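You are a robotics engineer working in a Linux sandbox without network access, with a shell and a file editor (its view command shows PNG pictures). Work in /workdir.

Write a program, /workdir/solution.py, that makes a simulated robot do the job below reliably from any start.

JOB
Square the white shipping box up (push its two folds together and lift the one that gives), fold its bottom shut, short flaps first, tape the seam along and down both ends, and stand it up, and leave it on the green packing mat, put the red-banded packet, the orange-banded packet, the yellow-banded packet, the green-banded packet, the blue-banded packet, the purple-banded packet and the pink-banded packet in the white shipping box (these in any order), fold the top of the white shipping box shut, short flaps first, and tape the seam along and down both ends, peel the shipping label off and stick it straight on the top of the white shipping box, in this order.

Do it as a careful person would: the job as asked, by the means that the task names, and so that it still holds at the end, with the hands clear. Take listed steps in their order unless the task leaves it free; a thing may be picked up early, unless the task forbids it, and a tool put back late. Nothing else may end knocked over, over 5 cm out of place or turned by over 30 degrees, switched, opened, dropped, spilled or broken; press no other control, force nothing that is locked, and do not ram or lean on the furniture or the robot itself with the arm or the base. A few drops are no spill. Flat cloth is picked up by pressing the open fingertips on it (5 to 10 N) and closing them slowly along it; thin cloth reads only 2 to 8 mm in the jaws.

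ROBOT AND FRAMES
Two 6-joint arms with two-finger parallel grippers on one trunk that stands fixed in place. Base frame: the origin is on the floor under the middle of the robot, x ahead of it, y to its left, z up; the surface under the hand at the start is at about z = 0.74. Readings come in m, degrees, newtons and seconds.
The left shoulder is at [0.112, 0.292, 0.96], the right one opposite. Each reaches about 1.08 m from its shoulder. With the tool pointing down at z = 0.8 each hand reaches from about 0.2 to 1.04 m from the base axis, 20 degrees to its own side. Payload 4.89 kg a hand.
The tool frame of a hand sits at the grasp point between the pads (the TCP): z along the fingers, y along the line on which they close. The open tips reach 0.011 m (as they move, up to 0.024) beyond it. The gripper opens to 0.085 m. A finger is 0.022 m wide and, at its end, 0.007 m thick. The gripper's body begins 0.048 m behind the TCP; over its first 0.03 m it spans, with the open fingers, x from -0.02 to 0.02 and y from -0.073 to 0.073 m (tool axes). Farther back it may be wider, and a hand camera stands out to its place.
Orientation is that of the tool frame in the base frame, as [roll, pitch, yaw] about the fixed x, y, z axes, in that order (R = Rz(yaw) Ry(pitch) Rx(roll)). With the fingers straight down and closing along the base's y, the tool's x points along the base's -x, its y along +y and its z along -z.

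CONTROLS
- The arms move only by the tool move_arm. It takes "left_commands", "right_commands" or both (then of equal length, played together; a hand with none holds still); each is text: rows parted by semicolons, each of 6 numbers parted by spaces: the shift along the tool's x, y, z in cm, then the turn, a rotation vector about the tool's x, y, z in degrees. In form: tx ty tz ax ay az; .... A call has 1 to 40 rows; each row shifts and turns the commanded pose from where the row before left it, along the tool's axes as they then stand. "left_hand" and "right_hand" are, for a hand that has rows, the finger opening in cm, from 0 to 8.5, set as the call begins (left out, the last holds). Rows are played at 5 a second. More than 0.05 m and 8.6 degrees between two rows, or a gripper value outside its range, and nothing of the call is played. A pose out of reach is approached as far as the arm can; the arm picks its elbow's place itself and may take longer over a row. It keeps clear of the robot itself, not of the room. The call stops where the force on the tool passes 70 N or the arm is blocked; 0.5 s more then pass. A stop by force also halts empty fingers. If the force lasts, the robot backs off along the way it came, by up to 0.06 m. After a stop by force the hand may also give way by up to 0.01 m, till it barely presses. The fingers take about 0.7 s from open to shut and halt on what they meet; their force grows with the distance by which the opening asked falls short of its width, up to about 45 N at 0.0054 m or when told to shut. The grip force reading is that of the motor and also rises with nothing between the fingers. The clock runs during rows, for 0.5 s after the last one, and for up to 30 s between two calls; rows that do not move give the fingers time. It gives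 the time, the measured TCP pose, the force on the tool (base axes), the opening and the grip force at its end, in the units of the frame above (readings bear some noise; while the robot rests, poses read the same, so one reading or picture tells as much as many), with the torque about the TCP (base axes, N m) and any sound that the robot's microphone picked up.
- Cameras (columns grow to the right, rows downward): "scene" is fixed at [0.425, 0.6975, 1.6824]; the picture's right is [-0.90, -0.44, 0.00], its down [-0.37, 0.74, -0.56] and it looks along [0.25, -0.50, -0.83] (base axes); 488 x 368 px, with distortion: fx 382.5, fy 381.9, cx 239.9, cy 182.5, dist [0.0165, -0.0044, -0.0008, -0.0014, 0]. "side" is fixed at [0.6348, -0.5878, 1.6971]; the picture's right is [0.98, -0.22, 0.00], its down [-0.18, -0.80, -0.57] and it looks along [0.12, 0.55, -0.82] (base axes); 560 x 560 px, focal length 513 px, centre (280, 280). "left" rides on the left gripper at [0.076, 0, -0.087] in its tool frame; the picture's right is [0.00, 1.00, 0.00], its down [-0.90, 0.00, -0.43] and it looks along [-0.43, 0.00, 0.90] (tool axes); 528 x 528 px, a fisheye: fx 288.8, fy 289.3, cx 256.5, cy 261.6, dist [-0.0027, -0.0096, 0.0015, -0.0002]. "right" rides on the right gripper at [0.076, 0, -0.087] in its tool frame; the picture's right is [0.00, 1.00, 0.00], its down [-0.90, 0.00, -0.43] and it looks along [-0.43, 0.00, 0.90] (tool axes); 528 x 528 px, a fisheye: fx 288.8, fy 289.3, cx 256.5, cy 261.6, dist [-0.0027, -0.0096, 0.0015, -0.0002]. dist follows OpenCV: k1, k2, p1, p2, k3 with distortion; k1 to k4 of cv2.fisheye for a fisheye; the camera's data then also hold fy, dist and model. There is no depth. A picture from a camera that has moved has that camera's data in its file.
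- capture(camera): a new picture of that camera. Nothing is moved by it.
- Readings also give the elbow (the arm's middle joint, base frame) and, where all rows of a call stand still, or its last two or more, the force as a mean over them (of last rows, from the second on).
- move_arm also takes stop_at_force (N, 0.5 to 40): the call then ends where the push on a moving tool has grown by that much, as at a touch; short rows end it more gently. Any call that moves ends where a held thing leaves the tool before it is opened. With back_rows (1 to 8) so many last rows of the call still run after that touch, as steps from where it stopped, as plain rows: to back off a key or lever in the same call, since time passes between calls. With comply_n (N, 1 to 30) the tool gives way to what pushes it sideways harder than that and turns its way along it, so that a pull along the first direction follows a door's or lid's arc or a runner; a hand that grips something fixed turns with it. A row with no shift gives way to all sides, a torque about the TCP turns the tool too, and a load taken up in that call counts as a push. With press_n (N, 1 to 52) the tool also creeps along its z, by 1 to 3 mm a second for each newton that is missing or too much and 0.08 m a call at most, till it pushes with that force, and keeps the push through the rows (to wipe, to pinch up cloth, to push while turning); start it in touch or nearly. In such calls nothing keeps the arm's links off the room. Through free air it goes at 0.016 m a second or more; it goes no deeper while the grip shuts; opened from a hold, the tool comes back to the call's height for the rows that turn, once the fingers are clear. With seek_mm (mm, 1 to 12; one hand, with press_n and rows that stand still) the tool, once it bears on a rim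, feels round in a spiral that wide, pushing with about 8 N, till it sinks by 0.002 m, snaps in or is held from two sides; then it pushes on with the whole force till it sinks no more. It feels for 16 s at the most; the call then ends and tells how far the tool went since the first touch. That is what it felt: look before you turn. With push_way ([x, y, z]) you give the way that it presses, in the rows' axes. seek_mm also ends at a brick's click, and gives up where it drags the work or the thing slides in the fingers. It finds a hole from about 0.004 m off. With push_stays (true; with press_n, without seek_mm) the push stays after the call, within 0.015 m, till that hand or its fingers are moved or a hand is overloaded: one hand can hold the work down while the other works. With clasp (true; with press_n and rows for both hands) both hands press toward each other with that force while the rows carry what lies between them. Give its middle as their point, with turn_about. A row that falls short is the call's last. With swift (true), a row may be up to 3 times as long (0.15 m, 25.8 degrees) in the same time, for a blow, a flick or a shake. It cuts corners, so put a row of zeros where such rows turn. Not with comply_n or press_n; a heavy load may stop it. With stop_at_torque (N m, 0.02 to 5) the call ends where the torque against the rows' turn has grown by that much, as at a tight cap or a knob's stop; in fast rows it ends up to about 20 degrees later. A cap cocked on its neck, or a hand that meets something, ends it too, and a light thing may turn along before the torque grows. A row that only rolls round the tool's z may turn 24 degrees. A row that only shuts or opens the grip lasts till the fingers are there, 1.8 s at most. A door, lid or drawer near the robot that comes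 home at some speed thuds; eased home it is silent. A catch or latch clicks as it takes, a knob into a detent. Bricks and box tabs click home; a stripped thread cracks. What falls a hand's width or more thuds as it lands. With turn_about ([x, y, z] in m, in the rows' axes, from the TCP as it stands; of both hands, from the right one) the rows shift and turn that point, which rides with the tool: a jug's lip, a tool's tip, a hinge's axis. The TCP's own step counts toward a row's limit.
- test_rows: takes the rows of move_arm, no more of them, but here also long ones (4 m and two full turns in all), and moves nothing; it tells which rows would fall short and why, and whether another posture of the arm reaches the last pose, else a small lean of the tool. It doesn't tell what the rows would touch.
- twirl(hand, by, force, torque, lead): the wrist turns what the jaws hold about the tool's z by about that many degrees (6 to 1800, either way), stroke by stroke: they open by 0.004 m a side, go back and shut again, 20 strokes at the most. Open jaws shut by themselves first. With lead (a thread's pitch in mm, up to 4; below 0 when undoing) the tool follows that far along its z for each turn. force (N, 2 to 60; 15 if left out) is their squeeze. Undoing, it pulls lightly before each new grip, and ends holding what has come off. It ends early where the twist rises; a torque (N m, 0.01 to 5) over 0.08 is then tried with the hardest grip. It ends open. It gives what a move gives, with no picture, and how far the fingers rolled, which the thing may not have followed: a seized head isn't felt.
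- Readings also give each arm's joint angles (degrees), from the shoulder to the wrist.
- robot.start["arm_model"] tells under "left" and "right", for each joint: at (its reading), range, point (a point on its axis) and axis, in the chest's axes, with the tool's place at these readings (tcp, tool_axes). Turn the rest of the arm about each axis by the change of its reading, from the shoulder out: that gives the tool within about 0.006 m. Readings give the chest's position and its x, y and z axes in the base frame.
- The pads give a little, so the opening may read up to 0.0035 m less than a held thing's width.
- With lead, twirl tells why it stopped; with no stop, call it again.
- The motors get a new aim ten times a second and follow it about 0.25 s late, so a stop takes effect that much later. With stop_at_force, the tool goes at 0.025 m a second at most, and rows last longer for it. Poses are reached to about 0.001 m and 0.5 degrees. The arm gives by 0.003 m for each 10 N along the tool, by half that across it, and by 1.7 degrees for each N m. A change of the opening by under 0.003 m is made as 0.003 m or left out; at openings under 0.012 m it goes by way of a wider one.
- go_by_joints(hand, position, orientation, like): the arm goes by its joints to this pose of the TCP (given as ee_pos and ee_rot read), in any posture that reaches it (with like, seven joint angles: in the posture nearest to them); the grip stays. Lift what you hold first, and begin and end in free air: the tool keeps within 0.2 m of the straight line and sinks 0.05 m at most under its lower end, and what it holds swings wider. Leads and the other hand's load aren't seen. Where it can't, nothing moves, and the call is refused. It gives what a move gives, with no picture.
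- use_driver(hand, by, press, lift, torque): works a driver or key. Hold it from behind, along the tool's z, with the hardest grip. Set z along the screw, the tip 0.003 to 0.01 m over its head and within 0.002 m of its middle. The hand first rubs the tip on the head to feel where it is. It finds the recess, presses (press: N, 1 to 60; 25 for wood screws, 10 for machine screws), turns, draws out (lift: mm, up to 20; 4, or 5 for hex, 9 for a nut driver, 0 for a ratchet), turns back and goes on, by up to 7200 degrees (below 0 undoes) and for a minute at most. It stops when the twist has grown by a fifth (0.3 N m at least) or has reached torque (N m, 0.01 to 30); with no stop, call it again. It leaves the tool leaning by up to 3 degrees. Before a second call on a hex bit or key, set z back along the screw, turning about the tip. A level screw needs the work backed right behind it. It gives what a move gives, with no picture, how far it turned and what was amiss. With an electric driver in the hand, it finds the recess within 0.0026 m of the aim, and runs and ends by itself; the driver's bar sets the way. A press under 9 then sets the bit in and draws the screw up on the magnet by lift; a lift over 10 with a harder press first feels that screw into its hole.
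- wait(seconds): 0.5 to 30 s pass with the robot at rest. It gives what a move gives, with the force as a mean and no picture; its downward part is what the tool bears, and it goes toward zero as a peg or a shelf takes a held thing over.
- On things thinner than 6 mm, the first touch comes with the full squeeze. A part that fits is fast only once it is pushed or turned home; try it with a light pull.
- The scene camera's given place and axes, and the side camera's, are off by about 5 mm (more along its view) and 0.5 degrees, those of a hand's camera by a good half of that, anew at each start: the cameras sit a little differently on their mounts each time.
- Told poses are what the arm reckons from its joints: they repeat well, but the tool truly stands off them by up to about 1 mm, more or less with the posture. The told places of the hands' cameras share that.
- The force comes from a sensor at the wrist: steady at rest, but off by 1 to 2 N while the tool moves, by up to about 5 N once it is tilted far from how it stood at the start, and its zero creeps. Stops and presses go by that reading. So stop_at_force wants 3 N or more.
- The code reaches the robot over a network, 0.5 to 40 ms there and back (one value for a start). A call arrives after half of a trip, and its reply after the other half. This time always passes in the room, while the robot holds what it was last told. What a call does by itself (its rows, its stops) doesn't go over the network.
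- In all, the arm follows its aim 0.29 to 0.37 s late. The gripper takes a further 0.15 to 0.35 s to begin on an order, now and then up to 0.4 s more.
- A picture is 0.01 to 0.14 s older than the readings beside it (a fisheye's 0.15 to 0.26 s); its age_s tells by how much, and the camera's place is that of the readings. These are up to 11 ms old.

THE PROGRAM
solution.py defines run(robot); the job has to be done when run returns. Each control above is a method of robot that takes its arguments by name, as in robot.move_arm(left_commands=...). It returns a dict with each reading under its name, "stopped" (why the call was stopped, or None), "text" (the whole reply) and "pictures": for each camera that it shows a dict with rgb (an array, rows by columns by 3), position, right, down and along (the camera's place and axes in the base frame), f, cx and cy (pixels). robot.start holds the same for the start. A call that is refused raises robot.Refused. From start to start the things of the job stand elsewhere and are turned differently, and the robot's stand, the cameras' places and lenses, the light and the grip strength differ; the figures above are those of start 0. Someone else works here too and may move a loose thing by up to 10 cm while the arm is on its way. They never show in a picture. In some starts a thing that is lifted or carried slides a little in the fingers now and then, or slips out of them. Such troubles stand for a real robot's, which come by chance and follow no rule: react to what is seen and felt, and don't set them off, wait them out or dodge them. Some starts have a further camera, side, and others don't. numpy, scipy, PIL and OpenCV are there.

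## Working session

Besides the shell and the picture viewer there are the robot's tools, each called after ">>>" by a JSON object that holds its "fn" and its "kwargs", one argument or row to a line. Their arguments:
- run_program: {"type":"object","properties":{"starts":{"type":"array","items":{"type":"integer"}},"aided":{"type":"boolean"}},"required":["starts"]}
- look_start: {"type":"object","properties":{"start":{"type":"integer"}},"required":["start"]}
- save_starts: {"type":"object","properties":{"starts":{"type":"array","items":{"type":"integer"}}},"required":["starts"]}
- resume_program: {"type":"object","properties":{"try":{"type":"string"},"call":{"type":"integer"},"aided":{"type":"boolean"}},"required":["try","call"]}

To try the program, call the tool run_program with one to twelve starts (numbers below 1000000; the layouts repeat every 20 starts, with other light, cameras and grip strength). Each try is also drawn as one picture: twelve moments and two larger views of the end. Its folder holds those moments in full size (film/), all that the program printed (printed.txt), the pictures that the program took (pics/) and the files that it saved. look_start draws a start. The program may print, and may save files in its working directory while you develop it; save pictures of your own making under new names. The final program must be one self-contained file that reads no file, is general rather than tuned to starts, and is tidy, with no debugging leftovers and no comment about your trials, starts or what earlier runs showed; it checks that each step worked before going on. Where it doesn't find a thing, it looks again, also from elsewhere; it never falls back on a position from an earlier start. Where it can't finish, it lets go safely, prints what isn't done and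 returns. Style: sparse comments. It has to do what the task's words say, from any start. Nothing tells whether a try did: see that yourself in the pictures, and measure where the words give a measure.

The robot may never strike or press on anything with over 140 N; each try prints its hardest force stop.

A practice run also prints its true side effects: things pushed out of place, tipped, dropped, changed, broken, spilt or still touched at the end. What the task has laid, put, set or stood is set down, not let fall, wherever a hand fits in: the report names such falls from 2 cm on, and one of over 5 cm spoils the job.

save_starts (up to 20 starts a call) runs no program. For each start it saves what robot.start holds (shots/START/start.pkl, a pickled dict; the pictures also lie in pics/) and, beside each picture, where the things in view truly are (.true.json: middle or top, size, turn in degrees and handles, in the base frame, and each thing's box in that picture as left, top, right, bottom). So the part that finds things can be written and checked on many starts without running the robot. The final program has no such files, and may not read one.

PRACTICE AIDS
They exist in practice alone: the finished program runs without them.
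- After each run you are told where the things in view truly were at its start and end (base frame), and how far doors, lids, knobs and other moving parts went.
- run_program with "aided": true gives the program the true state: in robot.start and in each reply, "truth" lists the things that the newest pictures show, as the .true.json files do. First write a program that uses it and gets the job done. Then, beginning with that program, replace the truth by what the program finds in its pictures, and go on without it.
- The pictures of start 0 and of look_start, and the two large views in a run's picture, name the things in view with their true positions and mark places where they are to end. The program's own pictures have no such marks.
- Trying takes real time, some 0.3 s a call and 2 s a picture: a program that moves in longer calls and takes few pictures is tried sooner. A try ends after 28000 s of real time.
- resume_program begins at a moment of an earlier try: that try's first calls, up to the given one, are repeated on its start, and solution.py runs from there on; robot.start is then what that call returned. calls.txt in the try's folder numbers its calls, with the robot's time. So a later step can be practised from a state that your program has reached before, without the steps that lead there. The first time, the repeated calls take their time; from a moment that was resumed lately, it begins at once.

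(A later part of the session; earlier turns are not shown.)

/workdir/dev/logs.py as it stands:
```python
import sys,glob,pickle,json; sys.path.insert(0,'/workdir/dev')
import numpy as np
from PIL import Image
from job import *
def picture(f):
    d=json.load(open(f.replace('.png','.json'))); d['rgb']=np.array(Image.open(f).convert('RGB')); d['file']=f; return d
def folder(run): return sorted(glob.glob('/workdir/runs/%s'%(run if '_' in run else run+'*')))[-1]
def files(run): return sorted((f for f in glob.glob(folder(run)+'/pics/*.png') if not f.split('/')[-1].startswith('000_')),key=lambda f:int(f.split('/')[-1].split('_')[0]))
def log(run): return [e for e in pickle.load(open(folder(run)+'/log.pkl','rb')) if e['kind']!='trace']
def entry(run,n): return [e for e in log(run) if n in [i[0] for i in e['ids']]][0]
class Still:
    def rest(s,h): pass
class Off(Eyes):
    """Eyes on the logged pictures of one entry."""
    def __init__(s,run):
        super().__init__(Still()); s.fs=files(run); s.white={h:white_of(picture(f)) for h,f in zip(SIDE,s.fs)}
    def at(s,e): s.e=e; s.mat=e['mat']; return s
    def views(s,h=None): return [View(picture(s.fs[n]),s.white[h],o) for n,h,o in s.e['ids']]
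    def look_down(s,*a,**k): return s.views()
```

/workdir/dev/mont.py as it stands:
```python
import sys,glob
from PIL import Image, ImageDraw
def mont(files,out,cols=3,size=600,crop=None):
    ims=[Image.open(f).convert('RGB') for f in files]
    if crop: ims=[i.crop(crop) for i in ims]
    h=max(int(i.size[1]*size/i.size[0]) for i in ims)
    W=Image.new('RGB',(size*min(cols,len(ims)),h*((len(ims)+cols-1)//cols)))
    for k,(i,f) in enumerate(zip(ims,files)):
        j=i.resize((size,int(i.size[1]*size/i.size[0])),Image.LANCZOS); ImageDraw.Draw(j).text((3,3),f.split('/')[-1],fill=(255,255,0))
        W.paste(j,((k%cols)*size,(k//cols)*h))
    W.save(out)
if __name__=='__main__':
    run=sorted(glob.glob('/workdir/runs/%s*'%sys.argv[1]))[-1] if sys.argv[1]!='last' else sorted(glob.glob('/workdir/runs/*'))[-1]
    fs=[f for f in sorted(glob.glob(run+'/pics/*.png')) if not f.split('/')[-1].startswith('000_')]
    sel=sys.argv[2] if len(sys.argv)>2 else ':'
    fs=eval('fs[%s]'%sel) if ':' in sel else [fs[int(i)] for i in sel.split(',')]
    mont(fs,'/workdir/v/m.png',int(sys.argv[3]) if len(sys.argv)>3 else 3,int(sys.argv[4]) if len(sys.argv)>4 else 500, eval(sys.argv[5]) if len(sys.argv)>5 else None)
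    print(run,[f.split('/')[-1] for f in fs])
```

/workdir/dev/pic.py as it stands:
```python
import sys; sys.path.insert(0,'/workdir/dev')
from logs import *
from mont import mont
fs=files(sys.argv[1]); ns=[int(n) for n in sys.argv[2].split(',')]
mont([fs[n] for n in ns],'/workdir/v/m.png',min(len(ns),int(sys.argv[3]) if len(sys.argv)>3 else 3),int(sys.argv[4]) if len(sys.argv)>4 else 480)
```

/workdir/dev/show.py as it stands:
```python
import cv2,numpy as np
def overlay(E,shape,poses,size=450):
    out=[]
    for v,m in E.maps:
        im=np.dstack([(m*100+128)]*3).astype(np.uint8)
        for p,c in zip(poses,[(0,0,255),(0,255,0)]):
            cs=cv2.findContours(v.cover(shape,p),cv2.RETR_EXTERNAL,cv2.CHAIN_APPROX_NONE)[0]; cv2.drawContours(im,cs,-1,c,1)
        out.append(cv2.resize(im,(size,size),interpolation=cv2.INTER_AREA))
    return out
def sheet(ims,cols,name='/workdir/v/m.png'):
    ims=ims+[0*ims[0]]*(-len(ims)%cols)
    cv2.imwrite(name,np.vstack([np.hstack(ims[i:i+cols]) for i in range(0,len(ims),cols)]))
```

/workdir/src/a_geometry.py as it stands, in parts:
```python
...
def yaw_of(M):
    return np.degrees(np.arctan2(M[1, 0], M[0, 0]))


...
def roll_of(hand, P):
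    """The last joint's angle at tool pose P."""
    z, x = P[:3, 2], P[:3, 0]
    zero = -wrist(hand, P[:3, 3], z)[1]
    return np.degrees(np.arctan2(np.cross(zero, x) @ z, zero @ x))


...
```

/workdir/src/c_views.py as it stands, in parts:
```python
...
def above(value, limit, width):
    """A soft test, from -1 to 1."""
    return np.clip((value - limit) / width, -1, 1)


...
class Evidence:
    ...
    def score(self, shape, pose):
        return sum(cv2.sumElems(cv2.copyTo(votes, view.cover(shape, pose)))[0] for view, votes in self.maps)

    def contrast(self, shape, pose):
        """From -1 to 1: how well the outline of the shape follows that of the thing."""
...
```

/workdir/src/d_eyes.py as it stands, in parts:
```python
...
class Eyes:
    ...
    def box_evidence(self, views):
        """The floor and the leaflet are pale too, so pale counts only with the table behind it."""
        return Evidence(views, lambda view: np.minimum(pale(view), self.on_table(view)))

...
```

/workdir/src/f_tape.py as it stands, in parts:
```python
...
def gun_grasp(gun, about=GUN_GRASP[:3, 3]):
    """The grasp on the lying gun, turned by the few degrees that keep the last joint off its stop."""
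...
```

View /workdir/v/m.png

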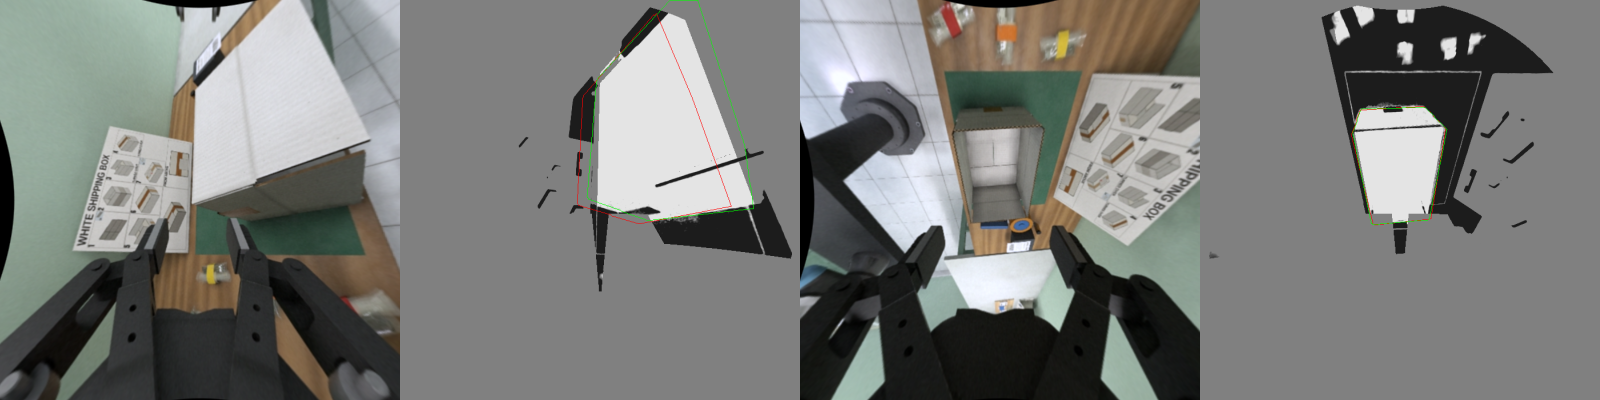

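>>> {"fn": "run_program", "kwargs": {
  "starts": [101,102,104,105,107,108],
  "aided": true
}}

```text
start 101: the program ran to its end; ended at 374 s after 149 calls; force stops 0; side effects: none; picture: runs/049_start101/film.png
truly, at the start (base frame, m): white shipping box middle [0.629, 0.098, 0.742], turned -75.0 degrees; green packing mat top [0.698, 0.05, 0.74], turned 90.0 degrees; red-banded packet middle [0.637, 0.345, 0.75], turned -121.0 degrees; white shipping box inside top [0.586, 0.086, 0.828], turned -75.0 degrees; orange-banded packet middle [0.543, 0.415, 0.75], turned -85.0 degrees; yellow-banded packet middle [0.906, 0.51, 0.75], turned 75.0 degrees; green-banded packet middle [0.774, 0.362, 0.75], turned -143.0 degrees; blue-banded packet middle [0.577, 0.577, 0.75], turned -75.0 degrees; purple-banded packet middle [0.679, 0.48, 0.75], turned -113.0 degrees; pink-banded packet middle [0.771, 0.507, 0.75], turned -96.0 degrees; shipping label middle [0.692, -0.428, 0.815], turned -106.0 degrees; white shipping box back bottom flap middle [0.583, -0.091, 0.752], turned to 0.0 degrees (shut 90.0, open 0.0); white shipping box back wall middle [0.674, -0.066, 0.752], turned to 178.0 degrees (shut 90.0, open 0.0); white shipping box front bottom flap middle [0.539, 0.073, 0.742], turned to 0.0 degrees (shut 90.0, open 0.0); white shipping box left bottom flap middle [0.53, 0.118, 0.749], turned to 0.0 degrees (shut 90.0, open 0.0); white shipping box left wall middle [0.617, 0.142, 0.749], turned to 2.0 degrees (shut 90.0, open 0.0)
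truly, at the end (base frame, m): white shipping box middle [0.572, -0.069, 0.876], turned -37.0 degrees; green packing mat top [0.698, 0.05, 0.74], turned 90.0 degrees; red-banded packet middle [0.637, 0.345, 0.75], turned -121.0 degrees; white shipping box inside top [0.625, 0.0, 0.921], turned -37.0 degrees; orange-banded packet middle [0.543, 0.415, 0.75], turned -85.0 degrees; yellow-banded packet middle [0.906, 0.51, 0.75], turned 75.0 degrees; green-banded packet middle [0.774, 0.362, 0.75], turned -143.0 degrees; blue-banded packet middle [0.577, 0.577, 0.75], turned -75.0 degrees; purple-banded packet middle [0.679, 0.48, 0.75], turned -113.0 degrees; pink-banded packet middle [0.771, 0.507, 0.75], turned -96.0 degrees; shipping label middle [0.692, -0.428, 0.815], turned -106.0 degrees; label feeder middle [0.714, -0.435, 0.777], turned -106.0 degrees; white shipping box left wall middle [0.521, 0.079, 0.876], turned to 89.1 degrees (shut 90.0, open 0.0); white shipping box left bottom flap middle [0.555, 0.053, 0.925], turned to 88.0 degrees (shut 90.0, open 0.0); white shipping box front bottom flap middle [0.592, -0.043, 0.955], turned to 50.0 degrees (shut 90.0, open 0.0); blue tape gun middle [0.692, -0.296, 0.769], turned 12.0 degrees
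truly, parts that move: white shipping box back bottom flap turns from 90 (shut) to 0 (open) degrees: 0 at the start, -0.7 to 85.5 on the way, 49.8 at the end; white shipping box back wall turns from 90 (shut) to 0 (open) degrees: 178 at the start, 49 to 178 on the way, 90.9 at the end; white shipping box front bottom flap turns from 90 (shut) to 0 (open) degrees: 0 at the start, -0.7 to 85.8 on the way, 50 at the end; white shipping box left bottom flap turns from 90 (shut) to 0 (open) degrees: 0 at the start, 0 to 143.6 on the way, 88 at the end; white shipping box left wall turns from 90 (shut) to 0 (open) degrees: 2 at the start, 2 to 92.1 on the way, 89.1 at the end; white shipping box left top flap turns from 90 (shut) to 0 (open) degrees: 0 at the start, 0 to 0 on the way, 0 at the end; white shipping box front top flap turns from 90 (shut) to 0 (open) degrees: 0 at the start, 0 to 0.5 on the way, 0.5 at the end; white shipping box back top flap turns from 90 (shut) to 0 (open) degrees: 0 at the start, 0 to 0 on the way, 0 at the end
Setback: the load slipped out of the fingers
256   (call 108)
Setback: the fingers landed on the tape gun
279   (call 117)
Setback: the fingers landed on the tape gun
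307   (call 127)
Setback: the fingers landed on the tape gun
336   (call 137)
Setback: the fingers landed on the tape gun
364   (call 147)
Given up: the tape gun could not be put back. Not done: tape its bottom, stand it up, put the packets in, fold its top shut, tape its top, stick the label on.
square@0[bw=178; bw=96 lw=84 rw=84] fold@62[lbf=87 rw=92; lbf=87; bbf=50 fbf=50 lbf=88] tape@97[]
grip 38 t 374 calls 149 box[4 7 2] gun[3 4 0]

start 102: the program ran to its end; ended at 1466 s after 553 calls; force stops 0; side effects: none; picture: runs/049_start102/film.png
truly, at the start (base frame, m): white shipping box middle [0.697, 0.025, 0.742], turned -94.0 degrees; green packing mat top [0.748, -0.05, 0.74], turned 90.0 degrees; red-banded packet middle [0.628, 0.249, 0.75], turned -51.0 degrees; white shipping box inside top [0.652, 0.028, 0.828], turned -94.0 degrees; orange-banded packet middle [0.737, 0.248, 0.75], turned -90.0 degrees; yellow-banded packet middle [0.806, 0.252, 0.75], turned -92.0 degrees; green-banded packet middle [0.939, 0.307, 0.75], turned -179.0 degrees; blue-banded packet middle [0.67, 0.423, 0.75], turned 40.0 degrees; purple-banded packet middle [0.764, 0.402, 0.75], turned -91.0 degrees; pink-banded packet middle [0.936, 0.447, 0.75], turned 68.0 degrees; shipping label middle [0.813, -0.52, 0.815], turned -120.0 degrees; white shipping box back bottom flap middle [0.592, -0.139, 0.752], turned to 0.0 degrees (shut 90.0, open 0.0); white shipping box front bottom flap middle [0.603, 0.031, 0.742], turned to 0.0 degrees (shut 90.0, open 0.0); white shipping box left bottom flap middle [0.61, 0.076, 0.749], turned to 0.0 degrees (shut 90.0, open 0.0); white shipping box right bottom flap middle [0.593, -0.184, 0.745], turned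 to -0.0 degrees (shut 90.0, open 0.0); white shipping box back wall middle [0.686, -0.145, 0.752], turned to 178.0 degrees (shut 90.0, open 0.0)
truly, at the end (base frame, m): white shipping box middle [0.796, -0.048, 0.792], turned -90.0 degrees; green packing mat top [0.748, -0.05, 0.74], turned 90.0 degrees; red-banded packet middle [0.651, -0.104, 0.757], turned -89.0 degrees; white shipping box inside top [0.709, -0.048, 0.748], turned -90.0 degrees; orange-banded packet middle [0.709, -0.104, 0.757], turned 91.0 degrees; yellow-banded packet middle [0.707, 0.003, 0.757], turned 90.0 degrees; green-banded packet middle [0.725, -0.044, 0.771], turned -90.0 degrees; blue-banded packet middle [0.766, 0.002, 0.757], turned 90.0 degrees; purple-banded packet middle [0.766, -0.101, 0.757], turned 89.0 degrees; pink-banded packet middle [0.654, 0.001, 0.757], turned 90.0 degrees; shipping label middle [0.813, -0.52, 0.815], turned -120.0 degrees; white shipping box right top flap middle [0.709, -0.139, 0.839], turned to 89.9 degrees (shut 90.0, open 0.0)
truly, parts that move: white shipping box back bottom flap turns from 90 (shut) to 0 (open) degrees: 0 at the start, 0 to 90.3 on the way, 90.1 at the end; white shipping box front bottom flap turns from 90 (shut) to 0 (open) degrees: 0 at the start, 0 to 90.3 on the way, 90.1 at the end; white shipping box left bottom flap turns from 90 (shut) to 0 (open) degrees: 0 at the start, 0 to 149.5 on the way, 89.7 at the end; white shipping box right bottom flap turns from 90 (shut) to 0 (open) degrees: -0 at the start, -0 to 143.5 on the way, 89.7 at the end; white shipping box back wall turns from 90 (shut) to 0 (open) degrees: 178 at the start, 46.6 to 178 on the way, 91.2 at the end; white shipping box back top flap turns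 from 90 (shut) to 0 (open) degrees: 0 at the start, 0 to 90.3 on the way, 90.2 at the end; white shipping box left wall turns from 90 (shut) to 0 (open) degrees: 2 at the start, 2 to 91.2 on the way, 88.8 at the end; white shipping box right wall turns from 90 (shut) to 0 (open) degrees: 2 at the start, 2 to 133.4 on the way, 88.8 at the end
216 OFF hold [ 1.2 -0.3 -7.2] pic [29]
226 OFF hold [ 1.   0.3 -6.8] pic [30]
242 OFF hold [ 1.  -0.9 -7.1] pic [31]
290 OFF hold [ 1.1  0.  -6.3] pic [32]
307 OFF hold [ 0.7 -1.8 -7.1] pic [33]
472 box_is_at False true off [1. 2. 0.] pic [53]
Setback: the box has moved
490   (call 201)
562 box_is_at False true off [ 4.  3. -1.] pic [58]
Setback: the box has moved
581   (call 229)
658 box_is_at False true off [4. 1. 0.] pic [63]
Setback: the box has moved
676   (call 257)
741 box_is_at False true off [ 0.  3. -0.] pic [68]
Setback: the box has moved
758   (call 285)
825 box_is_at False true off [ 0.  3. -1.] pic [75]
Setback: the box has moved
840   (call 317)
906 box_is_at False true off [ 0.  3. -0.] pic [80]
Setback: the box has moved
923   (call 346)
970 short by 0.0034
993 box_is_at False true off [0. 3. 0.] pic [86]
Setback: the box has moved
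1010   (call 377)
1189 OFF hold [ 0.8 -0.1 -7.2] pic [108]
1200 OFF hold [ 0.9 -0.9 -7.2] pic [109]
1217 OFF hold [ 0.7  0.6 -6.3] pic [110]
1261 OFF hold [ 1.  -0.5 -7.3] pic [111]
1276 OFF hold [-0.1 -1.2 -6.9] pic [112]
1366 label hover None
Setback: the label has moved
1369   (call 521)
1385 label on False (array([ 104., -472.,   22.]), np.float64(60.0), 0, [0.815, 0.816])
1403 label hover None
Setback: the label has moved
1405   (call 533)
1421 label on False (array([ 104., -472.,   22.]), np.float64(60.0), 0, [0.815, 0.816])
1440 label hover None
Setback: the label has moved
1442   (call 545)
1458 label on False (array([ 104., -472.,   22.]), np.float64(60.0), 0, [0.815, 0.816])
Given up: the label is not on the box. Not done: stick the label on.
square@0[bw=178] fold@35[rbf=87; bbf=50 fbf=51 rbf=88] tape@70[sag-0] stand@158[] put@183[] fold@397[ltf=87 rtf=87; ltf=87 rtf=86; btf=50 ftf=50 ltf=88 rtf=88] tape@432[sag1] stick@515[]
grip 37 t 1466 calls 553 box[2 6 2] gun[2 4 0] hold[1 2 7] packet[4 6 5] label[4 4 1]

start 104: the program ran to its end; ended at 1073 s after 434 calls; force stops 0; side effects: none; picture: runs/049_start104/film.png
truly, at the start (base frame, m): green packing mat top [0.797, 0.0, 0.74], turned 90.0 degrees; red-banded packet middle [0.911, 0.306, 0.75], turned -98.0 degrees; white shipping box inside top [0.745, 0.085, 0.828], turned -90.0 degrees; orange-banded packet middle [0.769, 0.296, 0.75], turned -92.0 degrees; yellow-banded packet middle [0.847, 0.295, 0.75], turned -89.0 degrees; green-banded packet middle [1.006, 0.33, 0.75], turned 78.0 degrees; blue-banded packet middle [0.724, 0.39, 0.75], turned 8.0 degrees; purple-banded packet middle [0.808, 0.423, 0.75], turned -91.0 degrees; pink-banded packet middle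 [0.726, 0.484, 0.75], turned -86.0 degrees; shipping label middle [0.848, -0.465, 0.815], turned -90.0 degrees; white shipping box back bottom flap middle [0.696, -0.085, 0.752], turned to 0.0 degrees (shut 90.0, open 0.0); white shipping box back wall middle [0.79, -0.085, 0.752], turned to 178.0 degrees (shut 90.0, open 0.0); white shipping box front bottom flap middle [0.696, 0.085, 0.742], turned to 0.0 degrees (shut 90.0, open 0.0); blue tape gun middle [0.814, -0.309, 0.769], turned 0.0 degrees; white shipping box left bottom flap middle [0.7, 0.13, 0.749], turned to 0.0 degrees (shut 90.0, open 0.0); white shipping box back top flap middle [0.884, -0.085, 0.752], turned to 0.0 degrees (shut 90.0, open 0.0)
truly, at the end (base frame, m): white shipping box middle [0.826, 0.027, 0.792], turned -91.0 degrees; green packing mat top [0.797, 0.0, 0.74], turned 90.0 degrees; red-banded packet middle [0.734, -0.025, 0.757], turned 89.0 degrees; white shipping box inside top [0.739, 0.029, 0.748], turned -91.0 degrees; orange-banded packet middle [0.677, 0.079, 0.757], turned -91.0 degrees; yellow-banded packet middle [0.736, 0.076, 0.757], turned 89.0 degrees; green-banded packet middle [1.01, 0.329, 0.75], turned 78.0 degrees; blue-banded packet middle [0.794, 0.085, 0.757], turned 90.0 degrees; purple-banded packet middle [0.681, -0.024, 0.757], turned 89.0 degrees; pink-banded packet middle [0.791, -0.025, 0.757], turned 89.0 degrees; shipping label middle [0.848, -0.465, 0.815], turned -90.0 degrees; white shipping box left top flap middle [0.742, 0.159, 0.882], turned to 0.0 degrees (shut 90.0, open 0.0)
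truly, parts that move: white shipping box back bottom flap turns from 90 (shut) to 0 (open) degrees: 0 at the start, 0 to 90.3 on the way, 90.1 at the end; white shipping box back wall turns from 90 (shut) to 0 (open) degrees: 178 at the start, 46.5 to 178 on the way, 91.7 at the end; white shipping box front bottom flap turns from 90 (shut) to 0 (open) degrees: 0 at the start, 0 to 90.3 on the way, 90.1 at the end; white shipping box left bottom flap turns from 90 (shut) to 0 (open) degrees: 0 at the start, 0 to 146.5 on the way, 89.8 at the end; white shipping box back top flap turns from 90 (shut) to 0 (open) degrees: 0 at the start, -1.1 to 1.2 on the way, -1.1 at the end; white shipping box left wall turns from 90 (shut) to 0 (open) degrees: 2 at the start, 2 to 90.2 on the way, 88.3 at the end; white shipping box left top flap turns from 90 (shut) to 0 (open) degrees: 0 at the start, 0 to 0 on the way, 0 at the end; white shipping box right wall turns from 90 (shut) to 0 (open) degrees: 2 at the start, 2 to 133.5 on the way, 88.3 at the end
Given up: not in the box: the packets banded green. Not done: put the packets in, fold its top shut, tape its top, stick the label on.
square@0[bw=178] fold@45[bbf=51 fbf=50 lw=88] tape@80[sag1; bw=92 lw=88; rw=88] stand@178[lw=88 rw=88; rw=88] put@202[]
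grip 38 t 1073 calls 434 box[2 4 1] gun[2 1 1] hold[1 0 5] packet[3 4 5]

start 105: the program ran to its end; ended at 1444 s after 593 calls; force stops 0; side effects: none; picture: runs/049_start105/film.png
truly, at the start (base frame, m): white shipping box middle [0.72, 0.095, 0.742], turned -81.0 degrees; green packing mat top [0.698, 0.0, 0.74], turned 90.0 degrees; red-banded packet middle [0.58, 0.299, 0.75], turned 134.0 degrees; white shipping box inside top [0.676, 0.088, 0.828], turned -81.0 degrees; orange-banded packet middle [0.697, 0.305, 0.75], turned -90.0 degrees; yellow-banded packet middle [0.605, 0.543, 0.75], turned -155.0 degrees; green-banded packet middle [0.916, 0.247, 0.75], turned 106.0 degrees; blue-banded packet middle [0.65, 0.434, 0.75], turned 77.0 degrees; purple-banded packet middle [0.809, 0.352, 0.75], turned 86.0 degrees; pink-banded packet middle [0.855, 0.528, 0.75], turned 142.0 degrees; shipping label middle [0.698, -0.454, 0.815], turned -97.0 degrees; white shipping box back bottom flap middle [0.653, -0.087, 0.752], turned to 0.0 degrees (shut 90.0, open 0.0); white shipping box right bottom flap middle [0.663, -0.131, 0.745], turned to -0.0 degrees (shut 90.0, open 0.0); white shipping box back wall middle [0.745, -0.073, 0.752], turned to 178.0 degrees (shut 90.0, open 0.0); white shipping box front bottom flap middle [0.627, 0.081, 0.742], turned to 0.0 degrees (shut 90.0, open 0.0); white shipping box back top flap middle [0.838, -0.059, 0.752], turned to 0.0 degrees (shut 90.0, open 0.0)
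truly, at the end (base frame, m): white shipping box middle [0.748, 0.001, 0.792], turned -90.0 degrees; green packing mat top [0.698, 0.0, 0.74], turned 90.0 degrees; red-banded packet middle [0.659, -0.002, 0.778], turned -90.0 degrees; white shipping box inside top [0.661, 0.001, 0.748], turned -90.0 degrees; orange-banded packet middle [0.597, 0.05, 0.757], turned -90.0 degrees; yellow-banded packet middle [0.709, 0.051, 0.757], turned -90.0 degrees; green-banded packet middle [0.658, -0.052, 0.757], turned 90.0 degrees; blue-banded packet middle [0.709, -0.05, 0.757], turned -90.0 degrees; purple-banded packet middle [0.598, -0.053, 0.757], turned -90.0 degrees; pink-banded packet middle [0.654, 0.051, 0.757], turned -90.0 degrees; shipping label middle [0.694, -0.004, 0.845], turned 1.0 degrees; label feeder middle [0.721, -0.457, 0.777], turned -97.0 degrees; blue tape gun middle [0.71, -0.295, 0.769], turned 6.0 degrees
truly, parts that move: white shipping box back bottom flap turns from 90 (shut) to 0 (open) degrees: 0 at the start, 0 to 90.3 on the way, 90.1 at the end; white shipping box right bottom flap turns from 90 (shut) to 0 (open) degrees: -0 at the start, -0 to 146.4 on the way, 89.7 at the end; white shipping box back wall turns from 90 (shut) to 0 (open) degrees: 178 at the start, 49.5 to 178 on the way, 91.2 at the end; white shipping box front bottom flap turns from 90 (shut) to 0 (open) degrees: 0 at the start, 0 to 90.3 on the way, 90 at the end; white shipping box back top flap turns from 90 (shut) to 0 (open) degrees: 0 at the start, -0.6 to 90.3 on the way, 90.1 at the end; white shipping box left wall turns from 90 (shut) to 0 (open) degrees: 2 at the start, 2 to 90.6 on the way, 88.8 at the end; white shipping box left bottom flap turns from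 90 (shut) to 0 (open) degrees: 0 at the start, 0 to 145.6 on the way, 89.7 at the end; white shipping box left top flap turns from 90 (shut) to 0 (open) degrees: 0 at the start, 0 to 143 on the way, 89.9 at the end
84 box_is_at False true off [3. 4. 1.] pic [12, 13]
Setback: the box has moved
86   (call 37)
96 OTHER SHAPE bw=97 lw=83 rw=83 pic [16, 17]
524 box_is_at False true off [ 0.  1. -1.] pic [60]
Setback: the box has moved
542   (call 225)
1035 clock: 1035.2
left_ee_pos: [0.6073, 0.1202, 0.8647]
left_ee_rot: [-135.7, 0.2, 179.8]
left_wrist_force: [-0.3, -2.5, 21.3]
left_torque: [-0.4, 0.09, 0.04]
left_gripper_width: 0.0
left_grip_force: 33.7
left_joint angles: [-0.3, 27.3, 0.0, 112.6, 139.6, 45.7, -0.7]
left_elbow: [0.2547, 0.4141, 1.3382]
Setback: a pose is out of reach
1038   (call 416)
1099 TAPE NOT WHOLE [105, 106]
1255 clock: 1255.3
left_ee_pos: [0.6068, 0.1244, 0.8646]
left_ee_rot: [-135.7, -0.1, 179.2]
left_wrist_force: [-3.6, -0.7, 21.2]
left_torque: [-0.46, 0.06, -0.05]
left_gripper_width: 0.0
left_grip_force: 33.9
left_joint angles: [-0.8, 27.1, 0.0, 112.4, 137.8, 45.7, -2.2]
left_elbow: [0.254, 0.4161, 1.337
Setback: a pose is out of reach
1258   (call 515)
1338 label hover [0.006 0.   ]
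1436 label on True (array([33., -5., 52.]), np.float64(1.0), 0, [0.845, 0.845])
square@0[bw=178; bw=97 lw=83 rw=83] fold@53[bbf=50 fbf=50] tape@88[sag0] stand@181[] put@205[] fold@320[ltf=87 rtf=87; ltf=87 rtf=86; btf=51 ftf=51 ltf=88 rtf=88] tape@355[sag0] stick@539[]
grip 41 t 1444 calls 593 box[3 4 1] gun[3 4 1] hold[2 1 2] packet[1 4 4] label[2 3 0]

start 107: the program ran to its end; ended at 1361 s after 572 calls; force stops 0; side effects: none; picture: runs/049_start107/film.png
truly, at the start (base frame, m): white shipping box middle [0.84, 0.135, 0.742], turned -90.0 degrees; green packing mat top [0.848, 0.05, 0.74], turned 90.0 degrees; red-banded packet middle [0.726, 0.326, 0.75], turned 92.0 degrees; white shipping box inside top [0.795, 0.135, 0.828], turned -90.0 degrees; orange-banded packet middle [1.066, 0.378, 0.75], turned -76.0 degrees; yellow-banded packet middle [0.88, 0.377, 0.75], turned 124.0 degrees; green-banded packet middle [0.976, 0.345, 0.75], turned -93.0 degrees; blue-banded packet middle [0.729, 0.519, 0.75], turned 65.0 degrees; purple-banded packet middle [0.794, 0.337, 0.75], turned 83.0 degrees; pink-banded packet middle [0.867, 0.498, 0.75], turned -163.0 degrees; shipping label middle [0.898, -0.415, 0.815], turned -90.0 degrees; white shipping box back bottom flap middle [0.746, -0.035, 0.752], turned to 0.0 degrees (shut 90.0, open 0.0); white shipping box right bottom flap middle [0.75, -0.08, 0.745], turned to -0.0 degrees (shut 90.0, open 0.0); white shipping box front bottom flap middle [0.746, 0.135, 0.742], turned to 0.0 degrees (shut 90.0, open 0.0); white shipping box back wall middle [0.84, -0.035, 0.752], turned to 178.0 degrees (shut 90.0, open 0.0); white shipping box left bottom flap middle [0.75, 0.18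, 0.749], turned to 0.0 degrees (shut 90.0, open 0.0)
truly, at the end (base frame, m): white shipping box middle [0.883, 0.077, 0.792], turned -90.0 degrees; green packing mat top [0.848, 0.05, 0.74], turned 90.0 degrees; red-banded packet middle [0.748, 0.023, 0.757], turned 90.0 degrees; white shipping box inside top [0.797, 0.077, 0.748], turned -90.0 degrees; orange-banded packet middle [1.066, 0.378, 0.75], turned -77.0 degrees; yellow-banded packet middle [0.794, 0.123, 0.757], turned -89.0 degrees; green-banded packet middle [0.972, 0.346, 0.75], turned -90.0 degrees; blue-banded packet middle [0.851, 0.124, 0.757], turned 90.0 degrees; purple-banded packet middle [0.848, 0.026, 0.757], turned -89.0 degrees; pink-banded packet middle [0.736, 0.122, 0.757], turned -88.0 degrees; shipping label middle [0.898, -0.415, 0.815], turned -90.0 degrees; white shipping box left top flap middle [0.797, 0.207, 0.882], turned to -0.0 degrees (shut 90.0, open 0.0)
truly, parts that move: white shipping box back bottom flap turns from 90 (shut) to 0 (open) degrees: 0 at the start, 0 to 90.3 on the way, 90.1 at the end; white shipping box right bottom flap turns from 90 (shut) to 0 (open) degrees: -0 at the start, -0 to 147.4 on the way, 89.9 at the end; white shipping box front bottom flap turns from 90 (shut) to 0 (open) degrees: 0 at the start, 0 to 90.3 on the way, 90.1 at the end; white shipping box back wall turns from 90 (shut) to 0 (open) degrees: 178 at the start, 49.5 to 178 on the way, 91.3 at the end; white shipping box left bottom flap turns from 90 (shut) to 0 (open) degrees: 0 at the start, 0 to 144.4 on the way, 89.8 at the end; white shipping box left wall turns from 90 (shut) to 0 (open) degrees: 2 at the start, 2 to 90.7 on the way, 88.7 at the end; white shipping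 box left top flap turns from 90 (shut) to 0 (open) degrees: 0 at the start, 0 to 0 on the way, -0 at the end; white shipping box right wall turns from 90 (shut) to 0 (open) degrees: 2 at the start, 2 to 130.5 on the way, 88.7 at the end
264 OFF hold [ 4.4 -0.5 -6.6] pic [35]
275 OFF hold [ 4.2 -0.1 -6.9] pic [36]
289 OFF hold [ 3.7  0.7 -6.1] pic [37]
332 OFF hold [ 3.8 -0.5 -6.6] pic [38]
Setback: the right hand met nothing to press on
355   (call 150)
421 TAPE NOT WHOLE [45, 46]
488 OFF hold [ 3.8  0.5 -6.8] pic [54]
500 OFF hold [ 3.3 -0.1 -6.3] pic [55]
525 OFF hold [ 3.7  1.  -5.9] pic [56]
568 OFF hold [ 4.1 -0.5 -7.3] pic [57]
585 OFF hold [ 2.9 -1.8 -7.4] pic [58]
758 box_is_at False true off [-2.  2. -0.] pic [79]
Setback: the box has moved
777   (call 322)
916 box_is_at False true off [ 4.  4. -1.] pic [88]
Setback: the box has moved
933   (call 374)
1059 short by 0.0035
Given up: not in the box: the packets banded orange, green. Not done: put the packets in, fold its top shut, tape its top, stick the label on.
square@0[bw=178; bw=97 lw=83 rw=83] fold@58[lbf=88; bbf=51 fbf=51] tape@93[sag12] stand@278[] put@302[]
grip 27 t 1361 calls 572 box[4 6 2] gun[3 5 1] hold[4 2 7] packet[2 3 4]

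start 108: the program ran to its end; ended at 1231 s after 492 calls; force stops 0; side effects: none; picture: runs/049_start108/film.png
truly, at the start (base frame, m): white shipping box middle [0.675, -0.026, 0.742], turned -88.0 degrees; green packing mat top [0.698, -0.1, 0.74], turned 90.0 degrees; red-banded packet middle [0.592, 0.195, 0.75], turned -87.0 degrees; white shipping box inside top [0.63, -0.027, 0.828], turned -88.0 degrees; orange-banded packet middle [0.712, 0.182, 0.75], turned 105.0 degrees; yellow-banded packet middle [0.827, 0.169, 0.75], turned 32.0 degrees; green-banded packet middle [0.904, 0.288, 0.75], turned 121.0 degrees; blue-banded packet middle [0.601, 0.379, 0.75], turned -35.0 degrees; purple-banded packet middle [0.784, 0.335, 0.75], turned 53.0 degrees; pink-banded packet middle [0.523, 0.208, 0.75], turned -91.0 degrees; shipping label middle [0.629, -0.594, 0.815], turned -89.0 degrees; white shipping box back bottom flap middle [0.587, -0.199, 0.752], turned to 0.0 degrees (shut 90.0, open 0.0); white shipping box back wall middle [0.681, -0.196, 0.752], turned to 178.0 degrees (shut 90.0, open 0.0); white shipping box front bottom flap middle [0.581, -0.029, 0.742], turned to 0.0 degrees (shut 90.0, open 0.0); white shipping box left bottom flap middle [0.584, 0.016, 0.749], turned to 0.0 degrees (shut 90.0, open 0.0); white shipping box back top flap middle [0.775, -0.192, 0.752], turned to 0.0 degrees (shut 90.0, open 0.0)
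truly, at the end (base frame, m): white shipping box middle [0.744, -0.102, 0.792], turned -91.0 degrees; green packing mat top [0.698, -0.1, 0.74], turned 90.0 degrees; red-banded packet middle [0.708, -0.153, 0.757], turned -92.0 degrees; white shipping box inside top [0.657, -0.1, 0.748], turned -91.0 degrees; orange-banded packet middle [0.657, -0.152, 0.757], turned 90.0 degrees; yellow-banded packet middle [0.657, -0.048, 0.757], turned 88.0 degrees; pink-banded packet middle [0.713, -0.051, 0.757], turned 91.0 degrees; shipping label middle [0.694, -0.101, 0.845], turned -1.0 degrees; white shipping box right top flap middle [0.654, -0.19, 0.839], turned to 89.9 degrees (shut 90.0, open 0.0); white shipping box right wall middle [0.653, -0.234, 0.792], turned to 88.8 degrees (shut 90.0, open 0.0); label feeder middle [0.652, -0.593, 0.777], turned -89.0 degrees; blue tape gun middle [0.723, -0.412, 0.769], turned 2.0 degrees; white shipping box back top flap middle [0.613, -0.103, 0.843], turned to 90.1 degrees (shut 90.0, open 0.0)
truly, parts that move: white shipping box back bottom flap turns from 90 (shut) to 0 (open) degrees: 0 at the start, 0 to 90.3 on the way, 90.1 at the end; white shipping box back wall turns from 90 (shut) to 0 (open) degrees: 178 at the start, 47.6 to 178 on the way, 91.2 at the end; white shipping box front bottom flap turns from 90 (shut) to 0 (open) degrees: 0 at the start, 0 to 90.3 on the way, 90 at the end; white shipping box left bottom flap turns from 90 (shut) to 0 (open) degrees: 0 at the start, 0 to 146 on the way, 89.7 at the end; white shipping box back top flap turns from 90 (shut) to 0 (open) degrees: 0 at the start, 0 to 90.3 on the way, 90.1 at the end; white shipping box left wall turns from 90 (shut) to 0 (open) degrees: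 2 at the start, 2 to 90 on the way, 88.8 at the end; white shipping box left top flap turns from 90 (shut) to 0 (open) degrees: 0 at the start, 0 to 144.3 on the way, 89.9 at the end; white shipping box right top flap turns from 90 (shut) to 0 (open) degrees: -0 at the start, -0 to 141.1 on the way, 89.9 at the end
608 box_is_at False true off [3. 1. 0.] pic [62]
Setback: the box has moved
624   (call 248)
701 short by 0.0045
725 box_is_at False true off [-2.  0. -0.] pic [69]
Setback: the box has moved
743   (call 289)
784 short by 0.0047
1042 clock: 1041.6
left_ee_pos: [0.6168, 0.07, 0.8653]
left_ee_rot: [-135.6, -1.9, 177.6]
left_wrist_force: [-4.6, -1.7, 20.6]
left_torque: [-0.09, 0.05, 0.04]
left_gripper_width: 0.0
left_grip_force: 23.3
left_joint angles: [4.7, 30.7, 0.0, 106.6, 137.7, 45.6, 3.2]
left_elbow: [0.2758, 0.395, 1.3248]
ri
Setback: a pose is out of reach
1044   (call 414)
1125 label hover [0.0027 0.25  ]
1224 label on True (array([37., -0., 52.]), np.float64(0.0), 0, [0.845, 0.846])
square@0[bw=178; bw=93 lw=87 rw=87] fold@44[rbf=88; bbf=50 fbf=50 lw=88] tape@79[sag10; bw=92 lw=88; lw=88] stand@167[lw=88 rw=88; rw=88] put@191[lw=88] fold@322[ltf=88 lw=88 rtf=86; bw=92 ltf=88 rtf=86; btf=51 ftf=51 ltf=88 rtf=88] tape@357[sag10] stick@438[]
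grip 29 t 1231 calls 492 box[3 2 1] gun[1 3 1] hold[3 2 1] packet[1 3 4] label[1 1 0]
```

```bash
cd /workdir
python3 dev/pic.py 049_start101 $(python3 - <<'E'
import sys; sys.path.insert(0,'/workdir/dev')
from logs import *
L=[e for e in log('049_start101') if e['kind']=='gun_below']
print('%d,%d'%(L[0]['ids'][0][0],L[1]['ids'][0][0]))
E
) 2 480; python3 - <<'E'
import sys; sys.path.insert(0,'/workdir/dev')
from logs import *
for e in log('049_start101'):
    if e['kind']=='gun_below':
        g=e['result']; G=gun_grasp(g); print(g[:3,3],round(yaw_of(g),1),e['truth']['blue tape gun']['centre'],e['truth']['blue tape gun']['yaw'],(inv(g)@G)[:3,3],round(yaw_of(inv(g)@G)),round(roll_of('right',G)))
E
sed -n '104,118p' runs/049_start101/calls.txt | tr '\n' ';'
```

```text
[ 0.6285 -0.2542  0.769 ] -7.0 [0.718, -0.25, 0.769] -7.0 [ 0.045 -0.     0.   ] 0 -169
[ 0.6094 -0.3295  0.769 ] 12.0 [0.692, -0.296, 0.769] 12.0 [0.045 0.    0.   ] 0 164
[ 0.6085 -0.3296  0.769 ] 12.0 [0.692, -0.296, 0.769] 12.0 [0.045 0.    0.   ] 0 164
[ 0.6099 -0.329   0.769 ] 11.8 [0.692, -0.296, 0.769] 12.0 [0.045 0.    0.   ] 0 164
[ 0.6081 -0.3293  0.769 ] 12.0 [0.692, -0.296, 0.769] 12.0 [0.045 0.    0.   ] 0 164
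104 245.4 s move_arm;105 248.1 s move_arm;106 250.7 s move_arm;107 252.9 s move_arm;108 255.6 s move_arm;109 260.2 s move_arm;110 260.2 s capture;111 268.7 s move_arm;112 271.2 s move_arm;113 271.2 s capture;114 272.9 s move_arm;115 274.9 s move_arm;116 276.2 s move_arm;117 278.9 s move_arm;118 287.6 s move_arm;
```

View /workdir/v/m.png

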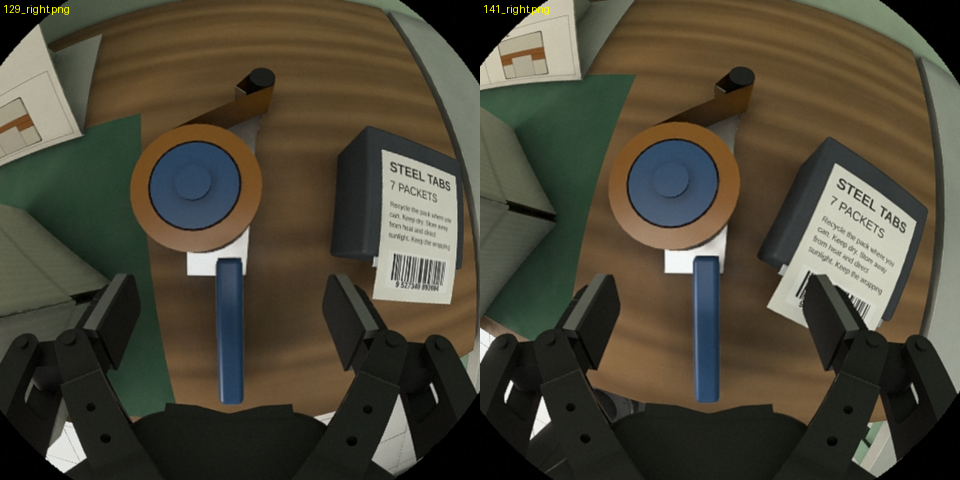

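```bash
cd /workdir && python3 - <<'E'
import sys; sys.path.insert(0,'/workdir/dev')
from logs import *
from show import *
ims=[]
rgb=lambda v: cv2.resize(np.uint8(np.clip(v.rgb[...,::-1]*220,0,255)),(400,400),interpolation=cv2.INTER_AREA)
for run,n in(('049_start102',53),('049_start102',68),('049_start108',62)):
    E=Off(run); e=entry(run,n); V=E.at(e).views(); ev=E.box_evidence(V); sh,b=e['args'][:2]; p=ev.fit(sh,b,0.06)
    print(np.round(gap(p,b),3),round(ev.contrast(sh,b),2),round(ev.contrast(sh,p),2),round(ev.score(sh,b)),round(ev.score(sh,p)))
    ims+=[rgb(V[0])]+overlay(ev,sh,[b,p],400)
run='049_start102'; E=Off(run); e=[e for e in log(run) if e['kind']=='label_below'][0]; v=E.at(e).views()[0]
ims+=[rgb(v),cv2.resize(np.dstack([np.uint8(np.minimum(above(0.16, v.saturation, 0.06), above(v.value, 0.62, 0.15))*100*v.seen+128)]*3),(400,400))]
sheet(ims,4)
E
```

```text
[0.062 3.   ] 0.32 0.69 84773 88519
[0.062 3.75 ] -0.03 0.7 80475 87455
[0.046 0.25 ] 0.23 0.51 85773 87766
```

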